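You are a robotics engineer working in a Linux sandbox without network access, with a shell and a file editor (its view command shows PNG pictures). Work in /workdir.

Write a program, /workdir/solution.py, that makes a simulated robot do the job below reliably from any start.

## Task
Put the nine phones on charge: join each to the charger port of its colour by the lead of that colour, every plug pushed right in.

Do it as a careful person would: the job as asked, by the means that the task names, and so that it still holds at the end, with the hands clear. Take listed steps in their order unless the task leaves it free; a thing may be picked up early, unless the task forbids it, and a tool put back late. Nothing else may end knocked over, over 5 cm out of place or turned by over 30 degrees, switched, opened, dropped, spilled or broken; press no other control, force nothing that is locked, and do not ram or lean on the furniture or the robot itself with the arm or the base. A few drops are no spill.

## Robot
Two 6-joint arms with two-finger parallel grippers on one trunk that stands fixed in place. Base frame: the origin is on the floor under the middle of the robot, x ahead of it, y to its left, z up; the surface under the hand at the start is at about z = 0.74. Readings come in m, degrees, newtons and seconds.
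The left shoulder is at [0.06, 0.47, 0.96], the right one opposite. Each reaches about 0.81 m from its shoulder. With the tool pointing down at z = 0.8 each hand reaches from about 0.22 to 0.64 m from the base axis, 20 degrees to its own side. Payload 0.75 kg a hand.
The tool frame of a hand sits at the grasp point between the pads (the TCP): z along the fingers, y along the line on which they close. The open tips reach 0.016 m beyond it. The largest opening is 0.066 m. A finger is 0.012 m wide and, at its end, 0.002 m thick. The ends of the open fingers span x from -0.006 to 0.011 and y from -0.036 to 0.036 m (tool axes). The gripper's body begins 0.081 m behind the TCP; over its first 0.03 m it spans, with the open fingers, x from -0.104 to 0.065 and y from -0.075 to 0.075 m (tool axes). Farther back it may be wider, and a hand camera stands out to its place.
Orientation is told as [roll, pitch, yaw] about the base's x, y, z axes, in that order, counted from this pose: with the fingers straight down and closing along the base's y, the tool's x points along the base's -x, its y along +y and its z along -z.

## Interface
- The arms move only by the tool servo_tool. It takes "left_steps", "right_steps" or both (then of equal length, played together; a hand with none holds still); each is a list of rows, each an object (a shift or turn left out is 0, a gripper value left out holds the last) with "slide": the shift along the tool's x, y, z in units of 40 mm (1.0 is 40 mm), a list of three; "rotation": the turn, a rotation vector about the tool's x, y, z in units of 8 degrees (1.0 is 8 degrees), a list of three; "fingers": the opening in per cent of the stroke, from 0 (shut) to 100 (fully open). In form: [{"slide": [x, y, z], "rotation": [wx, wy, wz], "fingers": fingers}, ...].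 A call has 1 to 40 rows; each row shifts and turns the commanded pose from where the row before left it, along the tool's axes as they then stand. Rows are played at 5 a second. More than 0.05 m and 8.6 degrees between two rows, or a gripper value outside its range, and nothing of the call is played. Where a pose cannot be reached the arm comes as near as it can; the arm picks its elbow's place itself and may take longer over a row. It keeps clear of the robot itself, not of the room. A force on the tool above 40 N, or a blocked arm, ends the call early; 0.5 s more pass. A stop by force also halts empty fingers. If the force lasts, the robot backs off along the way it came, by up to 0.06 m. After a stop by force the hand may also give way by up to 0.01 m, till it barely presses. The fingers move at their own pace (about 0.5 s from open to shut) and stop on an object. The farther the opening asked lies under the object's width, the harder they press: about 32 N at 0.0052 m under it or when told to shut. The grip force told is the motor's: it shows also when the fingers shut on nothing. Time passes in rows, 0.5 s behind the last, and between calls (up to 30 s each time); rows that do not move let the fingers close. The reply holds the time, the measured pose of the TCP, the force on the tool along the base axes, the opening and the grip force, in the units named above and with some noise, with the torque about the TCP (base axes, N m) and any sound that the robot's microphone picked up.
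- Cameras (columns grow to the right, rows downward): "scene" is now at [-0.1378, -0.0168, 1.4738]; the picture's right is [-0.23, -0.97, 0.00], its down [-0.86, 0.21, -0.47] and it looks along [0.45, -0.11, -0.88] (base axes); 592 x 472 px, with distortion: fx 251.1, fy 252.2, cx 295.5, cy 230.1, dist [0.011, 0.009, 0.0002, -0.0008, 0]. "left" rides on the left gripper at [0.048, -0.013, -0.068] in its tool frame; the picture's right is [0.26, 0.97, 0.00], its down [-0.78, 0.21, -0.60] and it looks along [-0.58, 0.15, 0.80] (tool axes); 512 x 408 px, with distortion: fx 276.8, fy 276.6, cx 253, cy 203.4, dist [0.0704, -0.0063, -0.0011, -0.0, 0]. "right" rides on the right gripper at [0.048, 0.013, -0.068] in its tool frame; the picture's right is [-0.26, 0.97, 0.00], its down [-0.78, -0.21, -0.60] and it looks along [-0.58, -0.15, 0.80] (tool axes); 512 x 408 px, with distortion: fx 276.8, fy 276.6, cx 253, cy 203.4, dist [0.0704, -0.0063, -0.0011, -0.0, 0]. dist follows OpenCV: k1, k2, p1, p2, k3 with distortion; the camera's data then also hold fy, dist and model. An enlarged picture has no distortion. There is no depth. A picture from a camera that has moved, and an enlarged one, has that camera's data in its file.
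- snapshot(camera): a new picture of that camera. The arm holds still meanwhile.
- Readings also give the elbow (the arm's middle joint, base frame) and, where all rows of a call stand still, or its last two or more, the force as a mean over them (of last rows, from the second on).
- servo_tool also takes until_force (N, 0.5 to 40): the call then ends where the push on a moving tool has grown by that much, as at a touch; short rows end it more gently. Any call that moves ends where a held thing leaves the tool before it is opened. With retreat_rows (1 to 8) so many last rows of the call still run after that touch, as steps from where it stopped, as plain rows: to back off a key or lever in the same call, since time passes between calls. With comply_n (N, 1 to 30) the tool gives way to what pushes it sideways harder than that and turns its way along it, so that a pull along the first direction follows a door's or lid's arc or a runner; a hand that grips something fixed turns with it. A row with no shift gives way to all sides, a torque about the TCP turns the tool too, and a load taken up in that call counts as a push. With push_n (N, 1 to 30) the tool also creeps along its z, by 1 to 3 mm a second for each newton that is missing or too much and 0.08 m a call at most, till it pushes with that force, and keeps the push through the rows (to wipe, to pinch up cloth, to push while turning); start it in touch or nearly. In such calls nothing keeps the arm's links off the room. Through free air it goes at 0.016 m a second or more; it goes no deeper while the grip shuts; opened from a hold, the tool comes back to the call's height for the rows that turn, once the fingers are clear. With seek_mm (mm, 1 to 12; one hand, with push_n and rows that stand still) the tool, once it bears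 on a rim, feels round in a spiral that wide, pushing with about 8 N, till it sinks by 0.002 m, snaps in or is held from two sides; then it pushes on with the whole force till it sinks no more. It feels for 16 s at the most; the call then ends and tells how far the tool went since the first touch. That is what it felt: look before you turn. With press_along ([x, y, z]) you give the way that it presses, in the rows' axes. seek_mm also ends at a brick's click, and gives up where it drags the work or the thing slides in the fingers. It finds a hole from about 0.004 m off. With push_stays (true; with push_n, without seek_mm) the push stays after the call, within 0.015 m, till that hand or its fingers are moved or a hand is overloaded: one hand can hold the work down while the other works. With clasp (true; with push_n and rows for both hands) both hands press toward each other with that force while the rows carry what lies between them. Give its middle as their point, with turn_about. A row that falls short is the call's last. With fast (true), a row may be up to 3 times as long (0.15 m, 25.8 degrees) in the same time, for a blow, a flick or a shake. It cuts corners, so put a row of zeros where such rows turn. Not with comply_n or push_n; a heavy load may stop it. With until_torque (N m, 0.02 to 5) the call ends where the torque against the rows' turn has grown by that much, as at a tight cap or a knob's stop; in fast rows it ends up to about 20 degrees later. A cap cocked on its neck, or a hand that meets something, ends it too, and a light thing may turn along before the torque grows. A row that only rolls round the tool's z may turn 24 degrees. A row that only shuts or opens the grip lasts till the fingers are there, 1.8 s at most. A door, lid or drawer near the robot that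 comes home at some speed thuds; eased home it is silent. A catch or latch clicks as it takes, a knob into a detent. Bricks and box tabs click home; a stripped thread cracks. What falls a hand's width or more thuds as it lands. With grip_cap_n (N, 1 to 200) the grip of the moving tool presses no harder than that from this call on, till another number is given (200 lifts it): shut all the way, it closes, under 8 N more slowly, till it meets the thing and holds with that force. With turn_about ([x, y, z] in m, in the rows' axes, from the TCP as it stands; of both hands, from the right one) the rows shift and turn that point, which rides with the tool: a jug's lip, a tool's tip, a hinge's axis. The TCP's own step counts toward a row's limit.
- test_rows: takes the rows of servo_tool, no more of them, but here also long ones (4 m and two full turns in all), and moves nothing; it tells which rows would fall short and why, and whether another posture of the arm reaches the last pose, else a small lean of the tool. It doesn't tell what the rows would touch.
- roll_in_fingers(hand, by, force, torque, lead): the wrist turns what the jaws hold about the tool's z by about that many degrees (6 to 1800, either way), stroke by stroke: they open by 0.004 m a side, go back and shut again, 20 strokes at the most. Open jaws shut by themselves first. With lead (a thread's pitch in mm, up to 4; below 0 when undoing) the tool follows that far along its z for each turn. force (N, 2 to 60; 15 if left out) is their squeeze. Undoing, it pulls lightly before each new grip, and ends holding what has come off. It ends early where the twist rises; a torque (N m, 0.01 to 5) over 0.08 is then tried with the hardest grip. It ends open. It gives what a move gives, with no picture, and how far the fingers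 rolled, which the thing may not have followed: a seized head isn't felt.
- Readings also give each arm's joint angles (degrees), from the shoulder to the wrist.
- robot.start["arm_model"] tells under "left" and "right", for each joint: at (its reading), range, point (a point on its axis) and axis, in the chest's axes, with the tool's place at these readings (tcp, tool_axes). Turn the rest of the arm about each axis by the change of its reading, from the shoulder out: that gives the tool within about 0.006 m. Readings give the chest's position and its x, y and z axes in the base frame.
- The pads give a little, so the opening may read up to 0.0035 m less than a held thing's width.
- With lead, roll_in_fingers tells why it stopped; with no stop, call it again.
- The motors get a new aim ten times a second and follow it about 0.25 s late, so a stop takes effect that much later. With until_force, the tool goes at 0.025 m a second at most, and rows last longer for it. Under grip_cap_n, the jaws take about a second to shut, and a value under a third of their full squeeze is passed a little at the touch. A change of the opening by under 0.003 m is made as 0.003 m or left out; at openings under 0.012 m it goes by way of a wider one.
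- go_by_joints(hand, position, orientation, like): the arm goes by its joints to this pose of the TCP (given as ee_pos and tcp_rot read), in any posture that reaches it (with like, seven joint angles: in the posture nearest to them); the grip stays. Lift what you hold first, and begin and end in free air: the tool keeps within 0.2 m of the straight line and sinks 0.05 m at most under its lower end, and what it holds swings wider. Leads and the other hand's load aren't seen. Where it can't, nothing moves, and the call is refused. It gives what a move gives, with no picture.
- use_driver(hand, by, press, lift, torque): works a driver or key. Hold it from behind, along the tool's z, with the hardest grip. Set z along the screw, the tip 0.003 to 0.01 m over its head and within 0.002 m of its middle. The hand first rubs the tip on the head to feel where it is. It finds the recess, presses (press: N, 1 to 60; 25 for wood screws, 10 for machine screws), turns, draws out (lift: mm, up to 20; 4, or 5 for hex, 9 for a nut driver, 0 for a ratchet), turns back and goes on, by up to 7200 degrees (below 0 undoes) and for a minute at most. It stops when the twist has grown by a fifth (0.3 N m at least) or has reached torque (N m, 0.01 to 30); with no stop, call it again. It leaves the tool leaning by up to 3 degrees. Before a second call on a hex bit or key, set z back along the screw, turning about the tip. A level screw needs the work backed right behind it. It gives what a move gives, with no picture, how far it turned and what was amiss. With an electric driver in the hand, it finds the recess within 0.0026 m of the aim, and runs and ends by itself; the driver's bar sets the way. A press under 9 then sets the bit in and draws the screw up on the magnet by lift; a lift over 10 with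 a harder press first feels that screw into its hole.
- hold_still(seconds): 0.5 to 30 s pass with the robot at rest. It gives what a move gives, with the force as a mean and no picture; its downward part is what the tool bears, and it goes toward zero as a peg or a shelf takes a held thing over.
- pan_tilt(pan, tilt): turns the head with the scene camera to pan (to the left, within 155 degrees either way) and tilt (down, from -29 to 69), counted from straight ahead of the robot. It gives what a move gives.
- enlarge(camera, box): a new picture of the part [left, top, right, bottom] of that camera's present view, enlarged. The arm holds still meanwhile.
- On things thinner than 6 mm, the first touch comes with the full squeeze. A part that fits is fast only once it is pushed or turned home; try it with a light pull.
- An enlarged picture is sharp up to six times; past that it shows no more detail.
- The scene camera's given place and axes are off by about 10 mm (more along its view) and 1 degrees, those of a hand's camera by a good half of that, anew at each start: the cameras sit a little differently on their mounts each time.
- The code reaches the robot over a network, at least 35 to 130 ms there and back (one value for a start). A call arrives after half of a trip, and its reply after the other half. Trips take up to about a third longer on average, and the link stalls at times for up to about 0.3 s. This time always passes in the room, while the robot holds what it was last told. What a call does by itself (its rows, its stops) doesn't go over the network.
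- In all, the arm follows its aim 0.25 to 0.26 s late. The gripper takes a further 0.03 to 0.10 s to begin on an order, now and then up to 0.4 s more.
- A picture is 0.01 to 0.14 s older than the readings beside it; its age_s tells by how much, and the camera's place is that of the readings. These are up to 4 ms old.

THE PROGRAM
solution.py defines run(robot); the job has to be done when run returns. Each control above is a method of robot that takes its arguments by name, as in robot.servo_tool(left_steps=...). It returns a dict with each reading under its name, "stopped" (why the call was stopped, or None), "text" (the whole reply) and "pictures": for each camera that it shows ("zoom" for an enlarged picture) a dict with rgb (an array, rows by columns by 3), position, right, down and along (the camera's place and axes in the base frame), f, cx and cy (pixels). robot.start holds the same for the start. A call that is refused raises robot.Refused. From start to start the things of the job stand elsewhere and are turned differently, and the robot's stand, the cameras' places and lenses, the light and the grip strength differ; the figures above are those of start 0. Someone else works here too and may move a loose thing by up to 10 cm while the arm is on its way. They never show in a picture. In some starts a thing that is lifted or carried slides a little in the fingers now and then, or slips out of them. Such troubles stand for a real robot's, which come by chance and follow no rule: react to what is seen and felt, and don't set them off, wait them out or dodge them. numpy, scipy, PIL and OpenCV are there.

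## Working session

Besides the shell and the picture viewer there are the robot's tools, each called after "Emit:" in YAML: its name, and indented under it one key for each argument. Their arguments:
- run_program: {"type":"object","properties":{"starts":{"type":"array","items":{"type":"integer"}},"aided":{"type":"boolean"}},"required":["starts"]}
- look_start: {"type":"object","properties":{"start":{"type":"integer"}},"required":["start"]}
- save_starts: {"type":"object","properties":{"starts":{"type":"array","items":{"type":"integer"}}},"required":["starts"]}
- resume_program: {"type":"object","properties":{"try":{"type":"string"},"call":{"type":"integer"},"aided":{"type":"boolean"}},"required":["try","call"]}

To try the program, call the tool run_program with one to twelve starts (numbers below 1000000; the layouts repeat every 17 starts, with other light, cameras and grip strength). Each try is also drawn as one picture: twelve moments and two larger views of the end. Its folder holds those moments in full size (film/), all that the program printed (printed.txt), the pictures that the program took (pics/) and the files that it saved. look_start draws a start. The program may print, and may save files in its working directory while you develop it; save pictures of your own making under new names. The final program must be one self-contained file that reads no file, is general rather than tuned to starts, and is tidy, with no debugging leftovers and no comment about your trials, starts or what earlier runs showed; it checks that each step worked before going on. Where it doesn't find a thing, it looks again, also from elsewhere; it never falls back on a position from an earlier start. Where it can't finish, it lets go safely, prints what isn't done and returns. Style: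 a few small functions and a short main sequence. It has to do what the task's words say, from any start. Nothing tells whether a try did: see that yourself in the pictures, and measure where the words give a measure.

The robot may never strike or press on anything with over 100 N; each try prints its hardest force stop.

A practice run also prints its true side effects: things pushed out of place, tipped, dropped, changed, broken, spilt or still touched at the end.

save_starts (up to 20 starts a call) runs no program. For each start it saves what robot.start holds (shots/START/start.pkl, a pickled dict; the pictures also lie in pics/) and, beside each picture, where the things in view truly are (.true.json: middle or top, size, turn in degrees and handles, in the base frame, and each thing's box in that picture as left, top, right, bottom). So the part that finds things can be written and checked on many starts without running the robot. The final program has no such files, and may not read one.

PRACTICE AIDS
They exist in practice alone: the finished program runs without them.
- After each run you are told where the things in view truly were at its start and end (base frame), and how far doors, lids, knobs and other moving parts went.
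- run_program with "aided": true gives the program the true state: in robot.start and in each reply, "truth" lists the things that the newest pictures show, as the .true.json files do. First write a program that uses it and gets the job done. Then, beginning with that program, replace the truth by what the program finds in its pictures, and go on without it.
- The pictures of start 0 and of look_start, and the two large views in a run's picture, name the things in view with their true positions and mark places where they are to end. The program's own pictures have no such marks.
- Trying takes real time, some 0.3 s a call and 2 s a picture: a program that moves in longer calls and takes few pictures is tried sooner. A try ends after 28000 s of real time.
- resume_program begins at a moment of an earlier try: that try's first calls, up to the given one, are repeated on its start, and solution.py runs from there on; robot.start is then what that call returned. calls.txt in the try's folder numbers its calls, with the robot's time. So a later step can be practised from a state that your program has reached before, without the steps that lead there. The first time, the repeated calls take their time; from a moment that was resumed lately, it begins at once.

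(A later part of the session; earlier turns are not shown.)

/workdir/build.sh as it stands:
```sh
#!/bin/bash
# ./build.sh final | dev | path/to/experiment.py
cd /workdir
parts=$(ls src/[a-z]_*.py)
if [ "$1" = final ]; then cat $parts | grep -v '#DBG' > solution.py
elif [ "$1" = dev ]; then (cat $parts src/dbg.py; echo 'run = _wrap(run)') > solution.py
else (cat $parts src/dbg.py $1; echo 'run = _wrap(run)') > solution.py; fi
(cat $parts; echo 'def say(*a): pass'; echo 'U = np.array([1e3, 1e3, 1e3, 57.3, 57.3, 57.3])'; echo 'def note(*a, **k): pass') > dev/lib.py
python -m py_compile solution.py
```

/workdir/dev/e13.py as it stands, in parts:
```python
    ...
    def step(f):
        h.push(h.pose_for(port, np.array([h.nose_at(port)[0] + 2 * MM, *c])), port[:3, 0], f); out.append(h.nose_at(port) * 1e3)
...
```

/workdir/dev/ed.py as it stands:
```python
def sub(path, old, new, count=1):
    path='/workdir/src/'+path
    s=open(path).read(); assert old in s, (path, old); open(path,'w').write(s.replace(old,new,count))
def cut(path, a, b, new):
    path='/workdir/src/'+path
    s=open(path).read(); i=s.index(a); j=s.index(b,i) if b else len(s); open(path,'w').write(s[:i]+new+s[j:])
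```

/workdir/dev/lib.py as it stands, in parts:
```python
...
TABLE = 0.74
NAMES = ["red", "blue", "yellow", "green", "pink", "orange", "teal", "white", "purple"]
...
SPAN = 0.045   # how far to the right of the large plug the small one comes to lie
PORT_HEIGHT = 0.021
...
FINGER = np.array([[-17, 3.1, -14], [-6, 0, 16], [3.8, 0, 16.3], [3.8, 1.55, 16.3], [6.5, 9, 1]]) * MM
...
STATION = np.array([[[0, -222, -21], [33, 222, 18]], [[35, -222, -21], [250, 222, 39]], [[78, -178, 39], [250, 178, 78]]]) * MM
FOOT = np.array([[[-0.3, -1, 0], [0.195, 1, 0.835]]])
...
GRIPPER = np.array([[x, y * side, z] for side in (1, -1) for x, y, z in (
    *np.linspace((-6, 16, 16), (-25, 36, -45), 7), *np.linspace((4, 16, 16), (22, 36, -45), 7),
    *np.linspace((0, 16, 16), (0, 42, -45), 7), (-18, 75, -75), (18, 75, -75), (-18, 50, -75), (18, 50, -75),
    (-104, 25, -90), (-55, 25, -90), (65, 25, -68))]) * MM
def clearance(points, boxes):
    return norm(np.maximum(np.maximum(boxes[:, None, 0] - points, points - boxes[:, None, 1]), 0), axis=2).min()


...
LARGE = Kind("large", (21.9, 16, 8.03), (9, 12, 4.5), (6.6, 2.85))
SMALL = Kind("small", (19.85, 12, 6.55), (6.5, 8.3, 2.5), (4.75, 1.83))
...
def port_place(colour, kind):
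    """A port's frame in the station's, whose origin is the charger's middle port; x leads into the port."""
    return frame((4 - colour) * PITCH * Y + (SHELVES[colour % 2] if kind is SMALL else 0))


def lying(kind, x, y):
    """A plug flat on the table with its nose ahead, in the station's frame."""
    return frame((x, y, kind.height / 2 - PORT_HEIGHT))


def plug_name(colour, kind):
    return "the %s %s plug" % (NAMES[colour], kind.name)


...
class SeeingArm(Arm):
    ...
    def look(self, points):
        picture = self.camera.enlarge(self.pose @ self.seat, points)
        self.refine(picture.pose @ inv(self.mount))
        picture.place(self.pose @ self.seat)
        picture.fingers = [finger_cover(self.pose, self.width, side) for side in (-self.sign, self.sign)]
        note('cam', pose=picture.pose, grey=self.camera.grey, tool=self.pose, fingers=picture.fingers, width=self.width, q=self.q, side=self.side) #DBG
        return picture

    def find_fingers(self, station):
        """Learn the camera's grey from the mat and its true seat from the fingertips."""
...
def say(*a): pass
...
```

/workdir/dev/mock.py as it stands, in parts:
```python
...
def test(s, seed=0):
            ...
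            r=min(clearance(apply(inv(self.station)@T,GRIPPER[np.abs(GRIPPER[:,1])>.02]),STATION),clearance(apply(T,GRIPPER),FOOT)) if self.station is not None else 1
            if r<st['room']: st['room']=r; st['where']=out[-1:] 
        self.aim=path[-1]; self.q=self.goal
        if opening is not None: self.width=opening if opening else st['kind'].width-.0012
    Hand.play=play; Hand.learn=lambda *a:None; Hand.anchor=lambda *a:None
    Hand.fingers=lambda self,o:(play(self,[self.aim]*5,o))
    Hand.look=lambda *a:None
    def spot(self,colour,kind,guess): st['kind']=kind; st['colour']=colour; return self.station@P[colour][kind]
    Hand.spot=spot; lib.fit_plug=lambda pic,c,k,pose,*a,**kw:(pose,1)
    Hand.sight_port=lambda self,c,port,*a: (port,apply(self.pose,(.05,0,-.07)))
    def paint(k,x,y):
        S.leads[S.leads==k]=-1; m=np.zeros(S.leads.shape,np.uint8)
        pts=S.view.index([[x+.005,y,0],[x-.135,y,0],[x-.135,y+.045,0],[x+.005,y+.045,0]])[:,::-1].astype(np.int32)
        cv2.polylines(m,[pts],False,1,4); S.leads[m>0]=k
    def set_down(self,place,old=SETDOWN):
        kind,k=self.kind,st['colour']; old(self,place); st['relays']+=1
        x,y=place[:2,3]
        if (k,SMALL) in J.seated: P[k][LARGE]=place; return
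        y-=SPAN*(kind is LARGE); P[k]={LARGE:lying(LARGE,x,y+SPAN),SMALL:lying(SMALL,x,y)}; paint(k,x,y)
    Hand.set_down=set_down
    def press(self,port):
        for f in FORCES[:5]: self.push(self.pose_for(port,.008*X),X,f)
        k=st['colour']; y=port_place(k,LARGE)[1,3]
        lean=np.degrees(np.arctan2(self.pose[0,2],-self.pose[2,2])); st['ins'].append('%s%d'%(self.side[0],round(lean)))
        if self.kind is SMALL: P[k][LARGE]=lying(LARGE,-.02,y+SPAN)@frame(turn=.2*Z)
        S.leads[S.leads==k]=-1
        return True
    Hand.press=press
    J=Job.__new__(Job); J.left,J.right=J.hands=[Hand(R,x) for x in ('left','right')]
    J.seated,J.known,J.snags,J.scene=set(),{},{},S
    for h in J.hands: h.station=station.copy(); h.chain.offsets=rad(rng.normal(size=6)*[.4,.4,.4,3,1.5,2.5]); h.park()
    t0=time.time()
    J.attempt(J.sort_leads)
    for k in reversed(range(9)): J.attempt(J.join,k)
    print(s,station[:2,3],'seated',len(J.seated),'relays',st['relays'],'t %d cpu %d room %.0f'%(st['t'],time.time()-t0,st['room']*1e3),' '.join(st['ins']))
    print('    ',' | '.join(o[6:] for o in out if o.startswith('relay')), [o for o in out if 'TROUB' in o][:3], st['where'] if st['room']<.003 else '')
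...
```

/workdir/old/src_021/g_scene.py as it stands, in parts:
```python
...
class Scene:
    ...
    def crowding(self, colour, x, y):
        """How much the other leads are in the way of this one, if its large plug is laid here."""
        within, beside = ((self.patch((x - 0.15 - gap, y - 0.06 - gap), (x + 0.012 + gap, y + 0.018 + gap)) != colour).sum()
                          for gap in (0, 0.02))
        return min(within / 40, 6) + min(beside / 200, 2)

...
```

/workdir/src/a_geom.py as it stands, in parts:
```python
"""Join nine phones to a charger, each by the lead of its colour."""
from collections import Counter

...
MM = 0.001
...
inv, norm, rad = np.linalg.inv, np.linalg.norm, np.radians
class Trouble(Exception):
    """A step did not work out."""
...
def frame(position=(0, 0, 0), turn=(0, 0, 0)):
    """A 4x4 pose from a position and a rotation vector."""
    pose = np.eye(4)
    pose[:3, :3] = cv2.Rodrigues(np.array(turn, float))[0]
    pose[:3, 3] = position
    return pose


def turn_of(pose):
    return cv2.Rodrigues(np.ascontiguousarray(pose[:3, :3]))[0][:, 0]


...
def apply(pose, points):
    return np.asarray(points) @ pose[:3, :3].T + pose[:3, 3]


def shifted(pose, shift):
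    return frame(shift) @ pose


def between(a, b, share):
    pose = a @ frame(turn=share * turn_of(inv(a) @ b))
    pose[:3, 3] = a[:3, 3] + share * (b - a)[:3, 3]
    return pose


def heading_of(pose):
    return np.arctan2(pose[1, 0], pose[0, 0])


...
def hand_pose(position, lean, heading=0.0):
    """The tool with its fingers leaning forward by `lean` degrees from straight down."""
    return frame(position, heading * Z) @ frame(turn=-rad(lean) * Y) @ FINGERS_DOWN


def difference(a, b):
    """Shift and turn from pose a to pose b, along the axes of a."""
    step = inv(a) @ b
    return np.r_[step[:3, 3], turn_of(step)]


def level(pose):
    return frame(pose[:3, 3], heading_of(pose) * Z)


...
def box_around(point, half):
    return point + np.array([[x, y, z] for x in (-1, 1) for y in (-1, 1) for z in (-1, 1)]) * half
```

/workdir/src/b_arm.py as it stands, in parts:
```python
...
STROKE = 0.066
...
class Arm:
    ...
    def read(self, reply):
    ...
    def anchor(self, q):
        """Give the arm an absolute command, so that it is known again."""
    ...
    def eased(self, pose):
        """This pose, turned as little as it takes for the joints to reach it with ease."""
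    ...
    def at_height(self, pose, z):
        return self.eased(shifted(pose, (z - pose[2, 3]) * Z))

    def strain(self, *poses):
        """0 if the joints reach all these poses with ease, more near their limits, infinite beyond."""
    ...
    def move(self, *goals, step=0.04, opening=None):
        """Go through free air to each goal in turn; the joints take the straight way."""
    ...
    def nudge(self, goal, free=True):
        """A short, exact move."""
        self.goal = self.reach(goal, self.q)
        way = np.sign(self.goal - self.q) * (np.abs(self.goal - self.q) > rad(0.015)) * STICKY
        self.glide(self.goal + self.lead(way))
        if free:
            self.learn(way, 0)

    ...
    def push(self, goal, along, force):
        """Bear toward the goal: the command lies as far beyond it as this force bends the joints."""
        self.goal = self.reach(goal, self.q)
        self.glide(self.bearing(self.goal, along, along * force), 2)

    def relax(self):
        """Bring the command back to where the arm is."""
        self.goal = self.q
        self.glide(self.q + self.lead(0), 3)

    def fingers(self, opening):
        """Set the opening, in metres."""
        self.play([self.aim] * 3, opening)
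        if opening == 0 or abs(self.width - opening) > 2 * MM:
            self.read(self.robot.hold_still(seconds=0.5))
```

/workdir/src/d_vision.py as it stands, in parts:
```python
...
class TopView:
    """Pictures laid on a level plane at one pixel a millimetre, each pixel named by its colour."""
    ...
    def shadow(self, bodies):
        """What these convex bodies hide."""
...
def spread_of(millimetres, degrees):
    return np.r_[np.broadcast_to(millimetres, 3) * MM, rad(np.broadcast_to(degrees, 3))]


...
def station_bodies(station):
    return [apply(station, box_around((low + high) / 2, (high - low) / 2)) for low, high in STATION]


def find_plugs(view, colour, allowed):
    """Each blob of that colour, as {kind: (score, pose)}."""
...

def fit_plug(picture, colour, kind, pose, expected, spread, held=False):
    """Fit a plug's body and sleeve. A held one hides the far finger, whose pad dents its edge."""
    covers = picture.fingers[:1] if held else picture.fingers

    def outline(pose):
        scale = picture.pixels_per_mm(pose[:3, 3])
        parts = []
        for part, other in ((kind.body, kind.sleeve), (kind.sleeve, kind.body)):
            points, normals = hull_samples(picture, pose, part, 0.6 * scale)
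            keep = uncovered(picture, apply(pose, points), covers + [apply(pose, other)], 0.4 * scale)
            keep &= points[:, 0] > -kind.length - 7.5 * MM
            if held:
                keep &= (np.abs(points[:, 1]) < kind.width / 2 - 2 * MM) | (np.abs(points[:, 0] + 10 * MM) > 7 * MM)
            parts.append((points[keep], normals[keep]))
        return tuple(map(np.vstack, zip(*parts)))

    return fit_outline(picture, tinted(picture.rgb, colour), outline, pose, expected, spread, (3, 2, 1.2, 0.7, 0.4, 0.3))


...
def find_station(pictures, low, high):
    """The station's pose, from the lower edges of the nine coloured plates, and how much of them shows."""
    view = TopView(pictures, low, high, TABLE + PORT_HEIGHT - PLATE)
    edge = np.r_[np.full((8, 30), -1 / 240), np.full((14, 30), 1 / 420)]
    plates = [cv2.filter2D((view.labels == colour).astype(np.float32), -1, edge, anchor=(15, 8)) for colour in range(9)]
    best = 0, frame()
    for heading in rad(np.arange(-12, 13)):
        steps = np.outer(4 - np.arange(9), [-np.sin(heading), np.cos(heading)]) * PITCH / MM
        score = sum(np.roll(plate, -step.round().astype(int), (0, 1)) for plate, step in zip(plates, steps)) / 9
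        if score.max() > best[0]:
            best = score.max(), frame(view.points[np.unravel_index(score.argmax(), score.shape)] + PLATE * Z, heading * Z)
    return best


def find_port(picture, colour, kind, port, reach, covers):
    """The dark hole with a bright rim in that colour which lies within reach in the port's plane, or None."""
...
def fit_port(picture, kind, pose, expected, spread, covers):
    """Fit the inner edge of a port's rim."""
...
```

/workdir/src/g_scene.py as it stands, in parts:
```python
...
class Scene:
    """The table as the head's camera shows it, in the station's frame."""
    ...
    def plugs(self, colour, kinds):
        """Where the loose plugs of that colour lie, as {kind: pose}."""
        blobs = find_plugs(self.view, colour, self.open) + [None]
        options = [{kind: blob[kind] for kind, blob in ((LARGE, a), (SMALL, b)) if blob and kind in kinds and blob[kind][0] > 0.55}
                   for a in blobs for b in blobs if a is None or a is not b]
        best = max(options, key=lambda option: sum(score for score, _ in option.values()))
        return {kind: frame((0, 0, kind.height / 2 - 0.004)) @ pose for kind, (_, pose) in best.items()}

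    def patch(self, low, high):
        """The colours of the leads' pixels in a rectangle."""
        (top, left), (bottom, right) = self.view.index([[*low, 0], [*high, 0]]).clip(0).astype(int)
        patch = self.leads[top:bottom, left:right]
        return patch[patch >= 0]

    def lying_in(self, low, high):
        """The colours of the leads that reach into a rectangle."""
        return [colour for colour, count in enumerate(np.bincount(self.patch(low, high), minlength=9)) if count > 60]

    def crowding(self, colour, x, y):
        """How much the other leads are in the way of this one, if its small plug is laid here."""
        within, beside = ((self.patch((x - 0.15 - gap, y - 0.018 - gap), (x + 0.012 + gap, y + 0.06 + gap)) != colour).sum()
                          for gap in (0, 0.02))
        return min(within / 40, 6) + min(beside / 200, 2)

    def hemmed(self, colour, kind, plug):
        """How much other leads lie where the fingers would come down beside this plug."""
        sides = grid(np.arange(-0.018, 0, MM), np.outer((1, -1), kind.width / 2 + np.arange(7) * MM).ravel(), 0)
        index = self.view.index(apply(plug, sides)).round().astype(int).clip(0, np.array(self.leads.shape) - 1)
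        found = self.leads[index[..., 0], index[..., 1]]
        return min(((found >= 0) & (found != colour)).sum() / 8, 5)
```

```bash
cd /workdir; cat > src/f_work.py <<'E'


# ---------------------------------------------------------------- handling plugs

CARRY, TRANSIT = TABLE + 0.3, TABLE + 0.18   # heights of the tool with a hanging lead, and without
LEANS = (-20, -10, 0, 10, 20, 25, 30, 35, 40, 45, 50)
FORCES = (5, 9, 13, 17, 21, 25, 29)
# Where to aim the nose, in mm to the left of and above the port's middle: a row of touches for each look at the port.
AIMS = [[(0, 0), (0, 0), (0, 0), (0, -1)], [(0, 0), (1.3, 0), (-1.3, 0), (0, 1.2)], [(0, 0), (0, -1.8), (1.3, 1), (-1.3, 1)]]


def grip_pose(kind, lean):
    """The tool in the frame of a plug that lies flat: fingertips all but on the table, just behind the nose."""
    tool = hand_pose((0, 0, 0), lean)
    tips = apply(tool, FINGER[1:3])
    return shifted(tool, (-4.5 * MM - tips[:, 0].max(), 0, 0.3 * MM - kind.height / 2 - tips[:, 2].min()))


def common(a, b):
    """The choices that two tables of costs share, with their costs added."""
    return {choice: a[choice] + b[choice] for choice in a if choice in b}


def cheapest(costs):
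    if not costs:
        raise Trouble("no grip fits")
    return min(costs, key=costs.get)


class Hand(SeeingArm):
    """Takes up plugs, lays them down and pushes them in. Places are given in the station's frame."""

    def __init__(self, robot, side):
        super().__init__(robot, side)
        self.held = self.kind = self.home = None   # the plug in the tool's frame, its kind, and where it may be laid down
        self.obstacles = STATION
        self.rest = hand_pose((0.36, 0.46 * self.sign, 1.06), 15)

    def table_grips(self, kind, place):
        """How awkward each possible grip is on a plug that lies here."""
        costs = {}
        for lean in LEANS:
            tool = place @ grip_pose(kind, lean)
            room = min(clearance(apply(tool, GRIPPER), self.obstacles), clearance(apply(self.station @ tool, GRIPPER), FOOT))
            if room > 2 * MM:
                costs[self, lean] = abs(lean - 28) / 20 + max(0, 1 - room / 0.012) + self.strain(self.station @ tool)
        return {grip: cost for grip, cost in costs.items() if cost < np.inf}

    def port_grips(self, colour, kind):
        port = self.station @ port_place(colour, kind)
        costs = {(self, lean): abs(lean - 30) / 10 + self.strain(*[port @ frame(x * X) @ grip_pose(kind, lean) for x in (0.004, -0.035)])
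                 for lean in LEANS if lean >= 10}
        return {grip: cost for grip, cost in costs.items() if cost < np.inf}

    def travel(self, goal, opening=STROKE):
        """With empty fingers: over everything on the table to the goal."""
        here, over = self.pose, []
        if norm((goal - here)[:2, 3]) > 0.09:
            over = [self.at_height(pose, TRANSIT) for pose in (here, goal) if pose[2, 3] < TRANSIT - 0.02]
        self.move(*over, goal, step=0.048, opening=opening)

    def park(self):
        if norm((self.rest - self.pose)[:3, 3]) > 0.04:
            self.travel(self.rest, None)

    def hover(self, kind, plug, lean):
        """Go to where the camera has a good view of a plug."""
        self.travel(self.eased(shifted(level(plug) @ frame(-0.03 * X) @ grip_pose(kind, lean), 0.07 * Z)))

    def blobs(self, colour, middle, reach):
        """What looks like a plug of that colour on the table around this point."""
        view = TopView([self.look(box_around(middle, [reach, reach, 0]))], middle[:2] - reach, middle[:2] + reach, middle[2])
        return find_plugs(view, colour, ~view.shadow(station_bodies(self.station)))

    def measure(self, colour, kind, plug, spread):
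        """Fit a plug that lies at about this pose, or somewhat nearer or farther; returns the pose and its share."""
        picture, best = self.look(apply(plug, kind.box * 1.2)), (plug, 0)
        for far in (0, -0.05, 0.05):
            begin = shifted(plug, far * (plug[:3, 3] - picture.eye))
            best = max(best, fit_plug(picture, colour, kind, begin, begin, spread), key=lambda fit: fit[1])
            if best[1] > 0.8:
                break
        say('   fit', round(best[1], 2), difference(plug, best[0]) * U) #DBG
        return best

    def spot(self, colour, kind, guess):
        """The pose of a plug that lies near the guess."""
        for reach in (0.07, 0.14):
            blobs = self.blobs(colour, apply(guess, kind.middle), reach)
            for blob in sorted(blobs, key=lambda blob: blob[LARGE][0] + blob[SMALL][0] - 3 * blob[kind][0]):
                score, pose = blob[kind]
                if score > 0.45:
                    plug, share = self.measure(colour, kind, pose, spread_of(10, (5, 5, 10)))
                    say('   spot', round(score, 2), (plug - guess)[:3, 3] * 1e3) #DBG
                    if share > 0.55:
                        return plug
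        raise Trouble("%s is not where it was" % plug_name(colour, kind))

    def pick(self, colour, kind, place, lean, wanted):
        """Take up a plug that lies near this place, with this lean or else with another of the wanted grips."""
        plug = self.station @ place
        for _ in range(2):
            guess = level(plug)
            self.hover(kind, guess, lean)
            plug = self.spot(colour, kind, guess)
            grips = common(self.table_grips(kind, inv(self.station) @ plug), wanted)
            _, lean = cheapest({grip: cost + 2 * (grip[1] != lean) for grip, cost in grips.items()})
            if norm((plug - guess)[:3, 3]) < 0.04:
                break
        say('  pick', self.side, lean, (inv(self.station) @ plug)[:3, 3] * 1e3, np.degrees(turn_of(inv(self.station) @ plug))) #DBG
        self.home = lying(kind, *(inv(self.station) @ plug)[:2, 3])
        self.grasp(colour, kind, plug, lean)

    def grasp(self, colour, kind, plug, lean):
        grip = grip_pose(kind, lean)
        self.move(self.eased(shifted(plug @ grip, 0.04 * Z)), shifted(plug @ grip, 0.012 * Z), step=0.02, opening=kind.width + 0.012)
        plug, share = self.measure(colour, kind, plug, spread_of(3, 2))
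        if share < 0.4:
            raise Trouble("%s has moved" % plug_name(colour, kind))
        self.nudge(shifted(plug @ grip, 5 * MM * Z))
        for _ in range(3):
            if norm((plug @ grip - self.pose)[:3, 3]) > 1.5 * MM:
                self.nudge(plug @ grip, free=False)
        say('   at grip', difference(plug @ grip, self.pose) * U, self.reply[self.side + '_contact_force']) #DBG
        if norm((plug @ grip - self.pose)[:3, 3]) > 4.5 * MM:
            raise Trouble("something is in the way beside %s" % plug_name(colour, kind))
        if (self.pose - plug @ grip)[2, 3] > 1.5 * MM:
            self.relax()
        self.kind, self.held = kind, inv(grip) @ frame(difference(inv(grip), inv(self.pose) @ plug)[:3] * [1, 0, 1])
        self.fingers(0)
        self.check_grip(colour)

    def holds(self):
        return self.kind is not None and abs(self.width + 1.2 * MM - self.kind.width) < 1.5 * MM

    def check_grip(self, colour):
        if not self.holds():
            say('   width', self.width) #DBG
            raise Trouble("%s is not in the fingers" % plug_name(colour, self.kind))

    def carry(self, place):
        """Lift the whole lead, take it round the front of the station and let it fold behind its plug, just over the place."""
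        goal = self.station @ place @ inv(self.held)
        top = shifted(goal, (0.04, 0, 0.19))
        path = [self.pose, top]
        if abs((top - self.pose)[1, 3]) > 0.15:
            lane = self.station[0, 3]
            path[1:1] = [shifted(end, (lane - end[0, 3]) * X) for end in path if end[0, 3] > lane + 0.05]
        self.move(self.at_height(self.pose, TABLE + 0.12), *[self.at_height(pose, CARRY) for pose in path], self.eased(top))
        self.home = place
        self.move(*[self.eased(between(top, goal, share)) for share in (0.45, 0.9)], step=0.02)

    def set_down(self, place):
        goal = self.station @ place @ inv(self.held)
        self.move(shifted(goal, 8 * MM * Z), step=0.02)
        self.nudge(shifted(goal, MM * Z), free=False)
        self.let_go()

    def let_go(self):
        self.fingers(min(self.width + 0.011, STROKE))
        self.held = self.kind = None
        self.move(self.eased(shifted(self.pose, (-0.005, 0, 0.04))), step=0.02)

    def withdraw(self):
        """Lay down what is still held, and clear the table."""
        if self.holds():
            goal = self.station @ self.home @ inv(self.held)
            try:
                self.move(self.eased(shifted(self.pose, 0.002 * Z - 0.015 * (self.pose @ self.held)[:3, 0])), step=0.01)
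                if norm((goal - self.pose)[:2, 3]) > 0.18:
                    self.carry(self.home)
                else:
                    self.move(self.at_height(goal, max(self.pose[2, 3], goal[2, 3] + 0.015)), step=0.02)
                self.set_down(self.home)
            except Trouble:
                self.let_go()
        elif self.kind is not None:
            self.let_go()
        self.park()

    def nose_at(self, port):
        """Where the tip of the held plug is, in the port's frame."""
        return apply(inv(port) @ self.pose @ self.held, self.kind.nose * X)

    def pose_for(self, port, tip):
        """The tool's pose that puts the tip of the held plug here, in mm in the port's frame."""
        return port @ frame(np.array(tip) * MM - self.kind.nose * X) @ inv(self.held)

    def aside(self, colour):
        """From how many mm to the right the held plug can come to its port, pushing the cables of joined leads aside."""
        port = self.station @ port_place(colour, self.kind)
        return next((y for y in (40, 22, 10) if self.strain(*[self.pose_for(port, (x, -y, 0)) for x in (-3, -30)]) < np.inf), 0)

    def measure_grip(self, colour):
        """Measure how the plug sits in the fingers."""
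        self.check_grip(colour)
        picture = self.look(apply(self.pose @ self.held, self.kind.box))
        expected = self.pose @ self.held
        best = expected, 0
        for x, z, pitch in ((0, 0, 0), (0, -3, 0), (0, 3, 0), (0, 0, 15), (0, 0, -15), (-4, 0, 0), (4, 0, 0), (0, -3, -25), (0, -3, 25)):
            begin = expected @ frame(self.kind.middle + (x * MM, 0, z * MM), rad(pitch) * Y) @ frame(-self.kind.middle)
            fit = fit_plug(picture, colour, self.kind, begin, begin, spread_of((4, 0.5, 4), (1, 10, 1)), held=True)
            best = max(best, fit, key=lambda fit: fit[1])
            if best[1] > 0.8:
                break
        say('   held', round(best[1], 2), difference(expected, best[0]) * U, self.width) #DBG
        toe, heel = apply(inv(best[0]) @ self.pose, FINGER[1:3])
        if best[1] < 0.45 or toe[0] > -MM or heel[2] > MM:
            raise Trouble("%s sits badly in the fingers" % plug_name(colour, self.kind))
        self.held = inv(self.pose) @ best[0]

    def sight_port(self, colour, port, reach):
        """The port, moved within its plane to where the camera sees it past the held plug, or None."""
        kind, plug = self.kind, self.pose @ self.held
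        picture = self.look(apply(port, box_around(0, [0, 0.01 + reach, 0.006 + reach])))
        covers = picture.fingers + [apply(plug, kind.body), apply(plug, kind.metal)]
        hole = find_port(picture, colour, kind, port, reach, covers)
        if hole is None:
            say('   port not found', round(float(find_port.score), 2)) #DBG
            return None
        seen, share = fit_port(picture, kind, hole, hole, spread_of((2, 2, 2), (1, 0.4, 0.4)), covers)
        say('   port', round(float(find_port.score), 2), round(share, 2), difference(port, seen) * U, 'nose', self.nose_at(seen) * 1e3) #DBG
        middle, eye = apply(inv(port), [seen[:3, 3], picture.eye])
        return port @ frame(middle - (middle - eye) * middle[0] / (middle - eye)[0]) if share > 0.55 else None

    def line_up(self, colour):
        """Measure the held plug beside its port, then the port from the front; returns the port's pose."""
        port = self.station @ port_place(colour, self.kind)
        self.move(self.pose_for(port, (-30, -self.aside(colour), 2)), step=0.025)
        self.measure_grip(colour)
        for inward, below in ((5, 3), (8, 8), (2, 10)):
            self.move(self.pose_for(port, (-22, -self.sign * inward, -below)), step=0.02)
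            seen = self.sight_port(colour, port, 0.01)
            if seen is not None:
                self.nudge(self.pose_for(seen, (-12, -self.sign * 2, -1)))
                nearer = self.sight_port(colour, seen, 0.002)
                return seen if nearer is None else nearer
        raise Trouble("the port for %s is not in view" % plug_name(colour, self.kind))

    def sweep_in(self, colour, port):
        """Bring the nose to its port along the face, so that no cable stays between the two."""
        aside = min(self.aside(colour), 20)
        for tip in ((-9, -aside, 0), (-3, -aside, 0), (-3, -2, 0)):
            self.nudge(self.pose_for(port, tip), free=False)

    def touch(self, port, aim):
        """Feed the plug's tip to the port's mouth."""
        for gap in (3, 0.5, -1.5, -1.5, -1.5):
            self.nudge(self.pose_for(port, (-gap, *aim)), free=gap == 0.5)
            say('     gap', gap, self.nose_at(port) * 1e3) #DBG
            if gap < 0 and norm(self.nose_at(port)[1:] / MM - aim) < 0.7:
                return

    def press(self, port, aim):
        """Push harder step by step, as long as the plug goes in; tells whether it snapped home."""
        snaps, tips = self.snaps, [self.nose_at(port) / MM]
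        for force in FORCES:
            self.push(self.pose_for(port, (min(tips[-1][0] + 2, 11), *aim)), port[:3, 0], force)
            tips.append(self.nose_at(port) / MM)
            say('   press', force, tips[-1], self.reply[self.side + '_contact_force'], self.snaps - snaps) #DBG
            stuck = force > 10 and tips[-1][0] - tips[1][0] < 0.8
            if self.snaps > snaps or stuck or norm(tips[-1][1:] - aim) > 3.5:
                break
        self.relax()
        return self.snaps > snaps

    def insert(self, colour):
        """Push the held plug right into its port, and let go; returns its pose there."""
        for aims in AIMS:
            port = self.line_up(colour)
            self.station[:3, 3] += (port - self.station @ port_place(colour, self.kind))[:3, 3] * 0.7
            self.sweep_in(colour, port)
            for aim in aims:
                self.touch(port, aim)
                if self.press(port, aim):
                    say('   IN', self.nose_at(port) * 1e3) #DBG
                    seat = self.pose @ self.held
                    self.let_go()
                    return seat
                say('MISSED', aim) #DBG
                self.nudge(self.pose_for(port, (-5, *aim)), free=False)
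                self.check_grip(colour)
            self.move(self.pose_for(port, (-18, 0, 0)), step=0.01)
        raise Trouble("%s does not go in" % plug_name(colour, self.kind))

    def still_in(self, colour, kind, seat):
        """Whether a plug is in its seat, as far as the camera can tell from here."""
        plug, share = self.measure(colour, kind, seat, spread_of((5, 2, 1.5), 3))
        if share > 0.5:
            return difference(seat, plug)[0] > -3.5 * MM
        picture = self.look(apply(seat, kind.box))
        return find_port(picture, colour, kind, seat, 0.004, picture.fingers) is None
E
cat > src/h_job.py <<'E'


# ---------------------------------------------------------------- the job

# The work goes from left to right, each lead's large plug first: its small one then lies flat, on the free side.
FRONT = 0.27   # half the width of the strip before the charger, which the joined leads need
# Where a lead's large plug may be laid down: before the charger, or on either side of the station.
SPOTS = [(x * MM, y * MM) for x in range(-90, 241, 30) for y in range(-495, 541, 15) if x < -40 or not -285 < y < 330]
Seat = namedtuple("Seat", "hand lean pose")   # who pushed a plug in, with which grip, and where it then was


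def before_port(colour, kind, aside=0.03):
    """Where a plug waits on the table for its port."""
    return lying(kind, -0.04, port_place(colour, kind)[1, 3] - aside - SPAN * (kind is SMALL))


class Job:
    def __init__(self, robot):
        self.left, self.right = self.hands = [Hand(robot, side) for side in ("left", "right")]
        self.seats, self.known, self.snags, self.pops = {}, {}, Counter(), 0
        for hand in self.hands:
            hand.park()
            hand.anchor(hand.goal)
        self.scene = Scene(robot)

    def calibrate(self, hand):
        self.clear_hands()
        hand.find_fingers(self.scene.station)
        hand.calibrate(self.scene.station)
        return True

    def clear_hands(self, working=None):
        for hand in self.hands:
            if hand is not working:
                hand.park()

    def survey(self):
        self.clear_hands()
        self.scene.survey(self.seats)

    def loose(self, colour):
        return [kind for kind in (LARGE, SMALL) if (colour, kind) not in self.seats]

    def note_seat(self, colour, kind, seat):
        """Note that a plug is in, or with None that it is not."""
        self.seats = {plug: seat for plug, seat in {**self.seats, (colour, kind): seat}.items() if seat}
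        boxes = [port_place(*plug)[:3, 3] + np.array([[-32, -8, -21], [0, 8, 4]]) * MM for plug in self.seats]
        self.left.obstacles = self.right.obstacles = np.array([*STATION, *boxes])

    def search(self, colour):
        """Look for a lead's plugs with the hands' cameras, over the whole table."""
        for hand in self.hands:
            self.clear_hands(hand)
            for x, y in ((-0.08, 0.08), (-0.08, 0.3), (0.12, 0.34), (0.28, 0.34)):
                middle = apply(hand.station, (x, y * hand.sign, 0.004 - PORT_HEIGHT))
                pose = hand.eased(hand_pose(middle + (-0.08, 0, 0.2), 10))
                if hand.strain(pose) < np.inf:
                    hand.travel(pose)
                    plugs = best_plugs(hand.blobs(colour, middle, 0.15), self.loose(colour))
                    if plugs:
                        return {kind: inv(hand.station) @ pose for kind, pose in plugs.items()}
        raise Trouble("the %s lead is not in view" % NAMES[colour])

    def locate(self, colour):
        """Where the loose plugs of a lead lie."""
        self.survey()
        plugs = self.scene.plugs(colour, self.loose(colour)) or self.search(colour)
        say('locate', NAMES[colour], {k.name: (p[:2, 3] * 1e3, round(np.degrees(heading_of(p)))) for k, p in plugs.items()}) #DBG
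        return plugs

    def table_grips(self, kind, place):
        return {**self.left.table_grips(kind, place), **self.right.table_grips(kind, place)}

    def port_grips(self, colour, kind):
        return {**self.left.port_grips(colour, kind), **self.right.port_grips(colour, kind)}

    def spot_grips(self, x, y):
        key = round(x / MM), round(y / MM)
        if key not in self.known:
            self.known[key] = {grip: cost for grip, cost in self.table_grips(LARGE, lying(LARGE, x, y)).items()
                               if grip[0].strain(grip[0].station @ lying(LARGE, x, y) @ grip_pose(LARGE, grip[1])) < 1}
        return self.known[key]

    def handles(self, colour, kind, place):
        """What each grip on a plug costs; it counts against the grip if cables lie close or it has failed before."""
        extra = self.scene.hemmed(colour, kind, place) + 2 * self.snags[colour, kind]
        return {grip: cost + extra + self.snags[colour, kind, grip] for grip, cost in self.table_grips(kind, place).items()}

    def pick(self, colour, kind, place, wanted):
        hand, lean = grip = cheapest(common(self.handles(colour, kind, place), wanted))
        self.clear_hands(hand)
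        self.snags.update([(colour, kind), (colour, kind, grip)])
        hand.pick(colour, kind, place, lean, wanted)
        self.snags[colour, kind] = 0
        self.snags[colour, kind, grip] -= 1
        return hand

    def takers(self, colour):
        """The hands that can bring a lead to its port; the right one can always pass it on."""
        return {hand for hand, _ in self.port_grips(colour, LARGE)} | {self.right}

    def way_on(self, x, y, wanted, takers, parking):
        """What it costs to go on from a lead whose large plug lies here."""
        grips = self.spot_grips(x, y)
        if not any(hand in takers for hand, _ in grips):
            return 30
        return min(common(grips, wanted).values(), default=4 if parking else 12) + 12 * (parking and abs(y - 0.01) < FRONT + 0.02)

    def plan_relay(self, colour, plugs, parking):
        """The plug by which to take a lead, and where to lay it."""
        handles = {kind: self.handles(colour, kind, place) for kind, place in plugs.items()}
        wanted = self.port_grips(colour, LARGE)
        takers = self.takers(colour) if parking else {hand for hand, _ in wanted}
        taken = min([port_place(*plug)[1, 3] - 0.07 for plug in self.seats], default=1)
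        best = np.inf, None
        for least, x, y in sorted((self.scene.crowding(colour, x, y) + abs(x + 0.06) * 2 + abs(y) * 2, x, y) for x, y in SPOTS):
            if least > best[0]:
                break
            for kind, grips in handles.items() if not taken < y < FRONT + 0.03 else ():
                ways = common(grips, self.spot_grips(x, y - SPAN * (kind is SMALL)))
                if ways:
                    cost = least + min(ways.values()) + 3 * (kind is SMALL) + self.way_on(x, y, wanted, takers, parking)
                    best = min(best, (cost, kind, x, y - SPAN * (kind is SMALL)), key=lambda option: option[0])
        if best[1] is None:
            raise Trouble("no hand can take the %s lead" % NAMES[colour])
        say('relay', NAMES[colour], parking, round(best[0], 1), best[1].name, np.round(best[2:], 3)) #DBG
        return best[1:]

    def relay(self, colour, plugs, parking):
        """Lay a lead somewhere better."""
        kind, x, y = self.plan_relay(colour, plugs, parking)
        hand = self.pick(colour, kind, plugs[kind], self.spot_grips(x, y))
        hand.carry(lying(kind, x, y))
        hand.check_grip(colour)
        hand.set_down(lying(kind, x, y))

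    def in_reach(self, colour, plugs):
        takers = self.takers(colour)
        return any(hand in takers for kind, plug in plugs.items() for hand, _ in self.table_grips(kind, plug))

    def park_lead(self, colour):
        """Lay a lead out of the way, where it needs no handing over from left to right any more."""
        for _ in range(4):
            plugs = self.locate(colour)
            if self.in_reach(colour, plugs) and colour not in self.scene.lying_in((-0.26, 0.025 - FRONT), (0, FRONT - 0.05)):
                return
            self.relay(colour, plugs, True)

    def clear(self, low, high, but=None):
        """Park the loose leads that reach into this strip before the charger."""
        self.survey()
        for colour in self.scene.lying_in((-0.2, low), (0, high)):
            if colour != but and len(self.loose(colour)) == 2:
                self.park_lead(colour)

    def sort_leads(self):
        """While the middle is free, pass to the right hand the leads whose ports only it can reach."""
        middle = -self.right.station[1, 3]
        self.survey()
        for colour in range(9):
            if not self.in_reach(colour, self.scene.plugs(colour, self.loose(colour))):
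                self.clear(middle - 0.09, middle + 0.05, colour)
                self.park_lead(colour)

    def fetch_lead(self, colour):
        """Take a loose lead by its large plug and bring it before its ports."""
        y, wanted = port_place(colour, LARGE)[1, 3], self.port_grips(colour, LARGE)
        self.clear(y - 0.115, y + 0.02, colour)
        for _ in range(4):
            plugs = self.locate(colour)
            if LARGE in plugs and min(common(self.handles(colour, LARGE, plugs[LARGE]), wanted).values(), default=np.inf) < 7:
                hand = self.pick(colour, LARGE, plugs[LARGE], wanted)
                hand.carry(before_port(colour, LARGE, hand.aside(colour) * MM))
                return hand
            self.relay(colour, plugs, False)
        raise Trouble("the %s lead cannot be brought to its port" % NAMES[colour])

    def fetch_end(self, colour, kind):
        """Take the loose plug of a lead whose other end is in, and raise it to its port's height."""
        home, wanted = before_port(colour, kind), self.port_grips(colour, kind)
        place = self.locate(colour)[kind]
        if not common(self.table_grips(kind, place), wanted):
            hand = self.pick(colour, kind, place, self.table_grips(kind, home))
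            hand.move(hand.eased(shifted(hand.pose, 0.03 * Z)), shifted(hand.station @ home @ inv(hand.held), 0.03 * Z), step=0.02)
            hand.set_down(home)
            place = home
        hand = self.pick(colour, kind, place, wanted)
        hand.home = home
        hand.move(hand.eased(shifted(hand.pose, (-0.005, 0, port_place(colour, kind)[2, 3] + PORT_HEIGHT))), step=0.02)
        return hand

    def join(self, colour):
        say('=== JOIN', NAMES[colour], self.left.reply['time'], self.right.reply['time']) #DBG
        for kind in self.loose(colour):
            hand = self.fetch_lead(colour) if len(self.loose(colour)) == 2 else self.fetch_end(colour, kind)
            seat = Seat(hand, None, hand.insert(colour))
            if not hand.still_in(colour, kind, seat.pose):
                say('NOT SEEN SEATED') #DBG
            self.note_seat(colour, kind, seat)

    def attempt(self, step, *arguments, tries=5):
        """Do a step; after trouble, clear the hands away and begin it again."""
        for _ in range(tries):
            try:
                return step(*arguments)
            except Trouble as trouble:
                say('TROUBLE', trouble) #DBG
                for hand in self.hands:
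                    try:
                        hand.withdraw()
                    except Trouble as trouble:
                        say('TROUBLE2', trouble) #DBG


def run(robot):
    job = Job(robot)
    for hand in job.hands:
        job.attempt(job.calibrate, hand)
    job.attempt(job.sort_leads)
    for colour in range(9):
        job.attempt(job.join, colour)
    job.survey()
    for colour in range(9):
        for kind in job.loose(colour):
            print("Not done: %s is not in its port." % plug_name(colour, kind))
E
cd dev; python - <<'E'
from ed import *
sub('a_geom.py','from collections import Counter','from collections import Counter, namedtuple')
cut('g_scene.py','        blobs = find_plugs(self.view','    def patch(','''        return best_plugs(find_plugs(self.view, colour, self.open), kinds)

''')
sub('d_vision.py','def fit_plug(','''def best_plugs(blobs, kinds):
    """The blobs that best pass for plugs of these kinds, as {kind: pose}."""
    options = [{kind: blob[kind] for kind, blob in ((LARGE, a), (SMALL, b)) if blob and kind in kinds and blob[kind][0] > 0.55}
               for a in blobs + [None] for b in blobs + [None] if a is None or a is not b]
    best = max(options, key=lambda option: sum(score for score, _ in option.values()))
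    return {kind: frame((0, 0, kind.height / 2 - 0.004)) @ pose for kind, (_, pose) in best.items()}


def fit_plug(''')
sub('g_scene.py','''if its small plug is laid here."""
        within, beside = ((self.patch((x - 0.15 - gap, y - 0.018 - gap), (x + 0.012 + gap, y + 0.06 + gap))''','''if its large plug is laid here."""
        within, beside = ((self.patch((x - 0.15 - gap, y - 0.06 - gap), (x + 0.012 + gap, y + 0.018 + gap))''')
s=open('mock.py').read()
s=s.replace("Hand.spot=spot; lib.fit_plug=lambda pic,c,k,pose,*a,**kw:(pose,1)","Hand.spot=spot; lib.fit_plug=lambda pic,c,k,pose,*a,**kw:(pose,1); Hand.measure=lambda s,c,k,p,sp:(p,1)")
s=s.replace("(port,apply(self.pose,(.05,0,-.07)))","port")
s=s.replace("y+.045","y-.045")
s=s.replace("if (k,SMALL) in J.seated: P[k][LARGE]=place; return","if (k,LARGE) in J.seats: P[k][SMALL]=place; return")
s=s.replace("y-=SPAN*(kind is LARGE); P[k]={LARGE:lying(LARGE,x,y+SPAN),SMALL:lying(SMALL,x,y)}","y+=SPAN*(kind is SMALL); P[k]={LARGE:lying(LARGE,x,y),SMALL:lying(SMALL,x,y-SPAN)}")
s=s.replace("def press(self,port):","def press(self,port,aim):").replace("self.pose_for(port,.008*X)","self.pose_for(port,8*X)")
s=s.replace("'%s%d'%(self.side[0],round(lean))","'%s%d/%d'%(self.side[0],round(lean),self.aside(k))")
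s=s.replace("if self.kind is SMALL: P[k][LARGE]=lying(LARGE,-.02,y+SPAN)@frame(turn=.2*Z)","if self.kind is LARGE: P[k][SMALL]=lying(SMALL,-.03,y-SPAN-self.aside(k)*MM*.9)@frame(turn=-.3*Z)")
s=s.replace("J.seated,J.known,J.snags,J.scene=set(),{},{},S","J.seats,J.known,J.snags,J.scene={},{},Counter(),S").replace("reversed(range(9))","range(9)").replace("J.seated","J.seats")
open('mock.py','w').write(s)
E
cd ..; ./build.sh dev; cd dev; (python mock.py 0 1 2 3 4 5 6 7 8 > ../tmp/m1.txt 2>&1 &  python mock.py 9 10 11 12 13 14 15 16 > ../tmp/m2.txt 2>&1; wait); cut -c1-330 ../tmp/m1.txt ../tmp/m2.txt
```

```text
0 [ 0.48 -0.07] seated 18 relays 6 t 768 cpu 15 room 0 l30/40 l30/40 l30/40 l30/40 l30/40 l30/22 r20/40 r30/40 r30/40 r30/40 r30/40 r30/40 r30/40 r30/40 r30/40 r30/40 r20/40 r30/40
     white True 1.7 large [ 0.21 -0.39] | orange True 13.6 large [-0.06  0.04] | orange True 1.7 large [ 0.18 -0.48] | teal True 12.7 large [-0.06  0.06] | teal True 2.8 large [-0.09 -0.28] | blue False 1.0 large [-0.06  0.06] [] ['     gap -1.5 [ 1.5  0.  -0. ]']
1 [0.48 0.03] seated 18 relays 5 t 752 cpu 15 room 0 l30/40 l30/40 l30/40 l30/40 l30/40 l30/40 l30/40 l30/40 r30/40 l30/40 l30/22 r35/40 r30/40 r30/40 r30/40 r30/40 r30/40 r30/40
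     white True 4.6 small [ 0.21 -0.34] | teal True 13.7 large [-0.06 -0.01] | teal True 1.7 large [ 0.24 -0.41] | blue False 0.9 large [-0.06 -0.01] | green False 1.5 large [-0.06 -0.01] [] ['     gap -1.5 [ 1.5 -0.   0. ]']
2 [ 0.43 -0.02] seated 18 relays 4 t 718 cpu 16 room 0 l10/40 l30/40 l30/40 l30/40 l35/40 l30/40 r20/40 l30/40 r35/40 r30/40 l40/10 r30/40 r30/40 r30/40 r30/40 r30/40 r10/40 r30/40
     white True 2.2 large [ 0.24 -0.49] | teal True 12.7 large [-0.06  0.  ] | teal True 4.9 large [-0.09 -0.28] | blue False 0.9 large [-0.06  0.  ] [] ['     gap -1.5 [ 1.5 -0.  -0. ]']
3 [0.48 0.03] seated 18 relays 7 t 792 cpu 16 room 0 l30/40 l30/40 l30/40 l30/40 l10/40 l30/40 l30/40 l30/40 l30/40 l30/40 l30/22 r35/40 r30/40 r30/40 r30/40 r30/40 r10/40 r30/40
     white True 1.8 large [ 0.21 -0.48] | teal True 12.3 large [-0.06 -0.01] | teal True 4.7 large [-0.09 -0.32] | pink True 6.8 large [-0.03 -0.49] | blue False 0.3 large [-0.06 -0.01] | green False 0.3 large [-0.06 -0.01] | pink False 2.0 large [-0.06 -0.04] [] ['     gap -1.5 [ 1.5 -0.   0. ]']
4 [0.48 0.03] seated 18 relays 5 t 747 cpu 15 room 0 l10/40 l30/40 l30/40 l30/40 l10/40 l30/40 l30/40 l30/40 r30/40 l30/40 l40/22 r35/40 r30/40 r30/40 r30/40 r30/40 r30/40 r30/40
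     white True 1.6 large [ 0.21 -0.3 ] | teal True 12.3 large [-0.06 -0.01] | teal True 2.1 large [ 0.24 -0.49] | blue False 0.3 large [-0.06 -0.01] | green False 0.4 large [-0.06 -0.01] [] ['     gap -1.5 [1.5 0.  0. ]']
5 [ 0.48 -0.06] seated 18 relays 6 t 770 cpu 16 room 0 l30/40 l30/40 l30/40 l30/40 l10/22 l30/40 r25/40 r35/40 r30/40 r30/40 r30/40 r30/40 r10/40 r30/40 r30/40 r30/40 r30/40 r30/40
     white True 1.7 large [ 0.21 -0.41] | orange True 12.8 large [-0.06  0.04] | orange True 1.8 large [ 0.18 -0.49] | teal True 13.0 large [-0.06  0.06] | teal True 5.7 large [-0.03 -0.43] | blue False 1.9 large [-0.06  0.04] [] ['     gap -1.5 [ 1.5  0.  -0. ]']
6 [0.48 0.03] seated 18 relays 7 t 795 cpu 16 room 0 l10/40 l25/40 l30/40 l30/40 l35/40 l30/40 l30/40 l30/40 r30/40 l30/40 l30/22 r35/40 r30/40 r30/40 r30/40 r30/40 r30/40 r30/40
     teal True 12.4 large [-0.06 -0.03] | teal True 1.7 large [ 0.18 -0.42] | white True 12.4 large [-0.06 -0.01] | white True 3.1 large [-0.09 -0.38] | blue False 0.4 large [-0.06 -0.01] | green False 1.6 large [-0.06 -0.01] | purple True 1.0 large [-0.09 -0.28] [] ['     gap -1.5 [1.5 0.  0. ]']
7 [ 0.48 -0.01] seated 18 relays 7 t 791 cpu 16 room 0 l20/40 l30/40 l30/40 l30/40 l20/40 l30/40 l30/40 l30/22 r10/40 r30/40 r30/40 r30/40 r10/40 r30/40 r30/40 r30/40 r10/40 r30/40
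     white True 1.7 large [ 0.24 -0.38] | orange True 12.3 large [-0.06  0.  ] | orange True 1.8 large [ 0.21 -0.47] | teal True 16.0 large [-0.06  0.  ] | teal True 5.8 large [-0.03 -0.49] | blue False 0.4 large [-0.06  0.  ] | green False 1.8 large [-0.06  0.  ] [] ['     gap -1.5 [ 1.5 -0.  -0. ]']
8 [ 0.48 -0.12] seated 16 relays 17 t 953 cpu 18 room 0 l30/40 l30/40 r20/40 l40/22 r30/40 r30/40 r10/40 r30/40 r30/40 r30/40 r35/40 r30/40 r20/40 r30/40 r30/22 r30/40
     orange True 12.6 large [-0.06  0.1 ] | orange True 1.9 large [ 0.24 -0.28] | teal True 12.5 large [-0.06  0.1 ] | teal True 2.5 large [-0.06 -0.49] | white True 5.1 large [ 0.09 -0.28] | yellow False 6.9 small [-0.09  0.38] | yellow False 6.6 small [-0.09  0.38] | yellow False 6.6 small [-0.09  0.38] | yellow False 6.6 smal
9 [0.48 0.03] seated 18 relays 6 t 766 cpu 15 room 0 l30/40 l25/40 l30/40 l30/40 l30/40 l30/40 l30/40 l30/40 l30/40 l30/40 l30/22 r35/40 r20/40 r30/40 r30/40 r30/40 r10/40 r30/40
     white True 3.0 large [ 0.18 -0.48] | teal True 12.4 large [-0.06 -0.01] | teal True 3.3 large [ 0.03 -0.39] | blue False 0.5 large [-0.06 -0.01] | green False 0.3 large [-0.06 -0.01] | pink False 2.0 large [-0.06 -0.04] [] ['     gap -1.5 [ 1.5 -0.   0. ]']
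10 [0.48 0.03] seated 18 relays 5 t 750 cpu 15 room 0 l30/40 l30/40 l30/40 l30/40 l30/40 l30/40 l30/40 l30/40 r35/40 l30/40 l30/22 r35/40 r30/40 r30/40 r30/40 r30/40 r30/40 r30/40
     white True 1.7 large [ 0.24 -0.41] | teal True 12.7 large [-0.06 -0.01] | teal True 1.8 large [ 0.21 -0.49] | blue False 1.0 large [-0.06 -0.01] | green False 1.1 large [-0.06 -0.01] [] ['     gap -1.5 [ 1.5 -0.   0. ]']
11 [0.48 0.03] seated 18 relays 6 t 776 cpu 16 room 0 l30/40 l30/40 l30/40 l30/40 l25/40 l30/40 l30/40 l30/40 r30/40 l30/40 l20/10 r35/40 r30/40 r30/40 r20/40 r30/40 r35/40 r30/40
     pink True 3.4 large [ 0.21 -0.43] | white True 11.0 small [ 0.06 -0.53] | teal True 13.2 large [-0.06 -0.01] | teal True 4.6 large [-0.06 -0.39] | blue False 0.5 large [-0.06 -0.01] | green False 0.9 large [-0.06 -0.01] [] ['  pick left 30 [-180.14  215.44  -16.99] [ 0.  0. 36.]']
12 [0.48 0.08] seated 18 relays 4 t 720 cpu 15 room 0 l30/40 l20/40 l30/40 l25/40 l10/40 l30/40 l30/40 l30/40 l30/40 l30/40 l20/40 l30/22 l30/22 r30/40 r35/40 r30/40 r30/40 r30/40
     white True 11.5 small [ 0.24 -0.38] | blue False 3.3 small [-0.06 -0.06] | green False 1.0 large [-0.06 -0.07] | pink False 0.9 large [-0.06 -0.06] [] ['     gap -1.5 [ 1.5  0.  -0. ]']
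13 [ 0.48 -0.02] seated 18 relays 7 t 800 cpu 15 room 0 l30/40 l30/40 l30/40 l30/40 l30/40 l30/40 r30/40 l35/22 r30/40 r30/40 r30/40 r30/40 r20/40 r30/40 r20/40 r30/40 r30/40 r30/40
     orange True 12.3 large [-0.06  0.  ] | orange True 1.7 large [ 0.21 -0.43] | teal True 14.0 large [-0.06  0.03] | teal True 5.8 large [ 0.06 -0.49] | white True 12.3 large [-0.06  0.  ] | white True 6.6 large [ 0.06 -0.41] | blue False 1.0 large [-0.06  0.  ] [] ['     gap -1.5 [ 1.5  0.  -0. ]']
14 [0.48 0.03] seated 18 relays 6 t 763 cpu 15 room 0 l10/40 l30/40 l30/40 l30/40 l10/40 l30/40 l30/40 l30/40 r30/40 l30/40 l25/22 r35/40 r30/40 r30/40 r30/40 r30/40 r30/40 r30/40
     white True 2.6 large [ 0.21 -0.38] | teal True 12.9 large [-0.06 -0.01] | teal True 1.8 large [ 0.21 -0.47] | blue False 3.3 small [-0.06 -0.04] | green False 2.0 large [-0.06 -0.04] | purple False 3.3 large [-0.06 -0.21] [] ['     gap -1.5 [1.5 0.  0. ]']
15 [0.48 0.03] seated 18 relays 6 t 778 cpu 15 room 0 l30/40 l30/40 l30/40 l30/40 l10/40 l30/40 l30/40 l30/40 r30/40 l30/40 l30/22 r35/40 r30/40 r30/40 r20/40 r30/40 r25/40 r30/40
     teal True 12.8 large [-0.06 -0.01] | teal True 1.7 large [ 0.21 -0.45] | white True 12.6 large [-0.06 -0.01] | white True 3.4 large [ 0.06 -0.36] | blue False 0.3 large [-0.06 -0.01] | green False 1.3 large [-0.06 -0.01] [] ['     gap -1.5 [ 1.5 -0.   0. ]']
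16 [ 0.44 -0.12] seated 18 relays 7 t 785 cpu 17 room 0 l30/40 l30/40 r10/40 l30/22 l30/22 r30/40 r20/40 r30/40 r10/40 r30/40 r30/40 r30/40 r30/40 r30/40 r30/40 r30/40 r30/40 r30/40
     orange True 13.6 large [-0.06  0.09] | orange True 1.8 large [ 0.24 -0.43] | teal True 12.5 large [-0.06  0.09] | teal True 2.4 large [-0.06 -0.49] | yellow False 4.3 large [-0.06  0.41] | white True 3.7 large [ 0.24 -0.28] | purple False 4.4 large [-0.09 -0.21] [] ['     gap -1.5 [ 1.5  0.  -0. ]']
```

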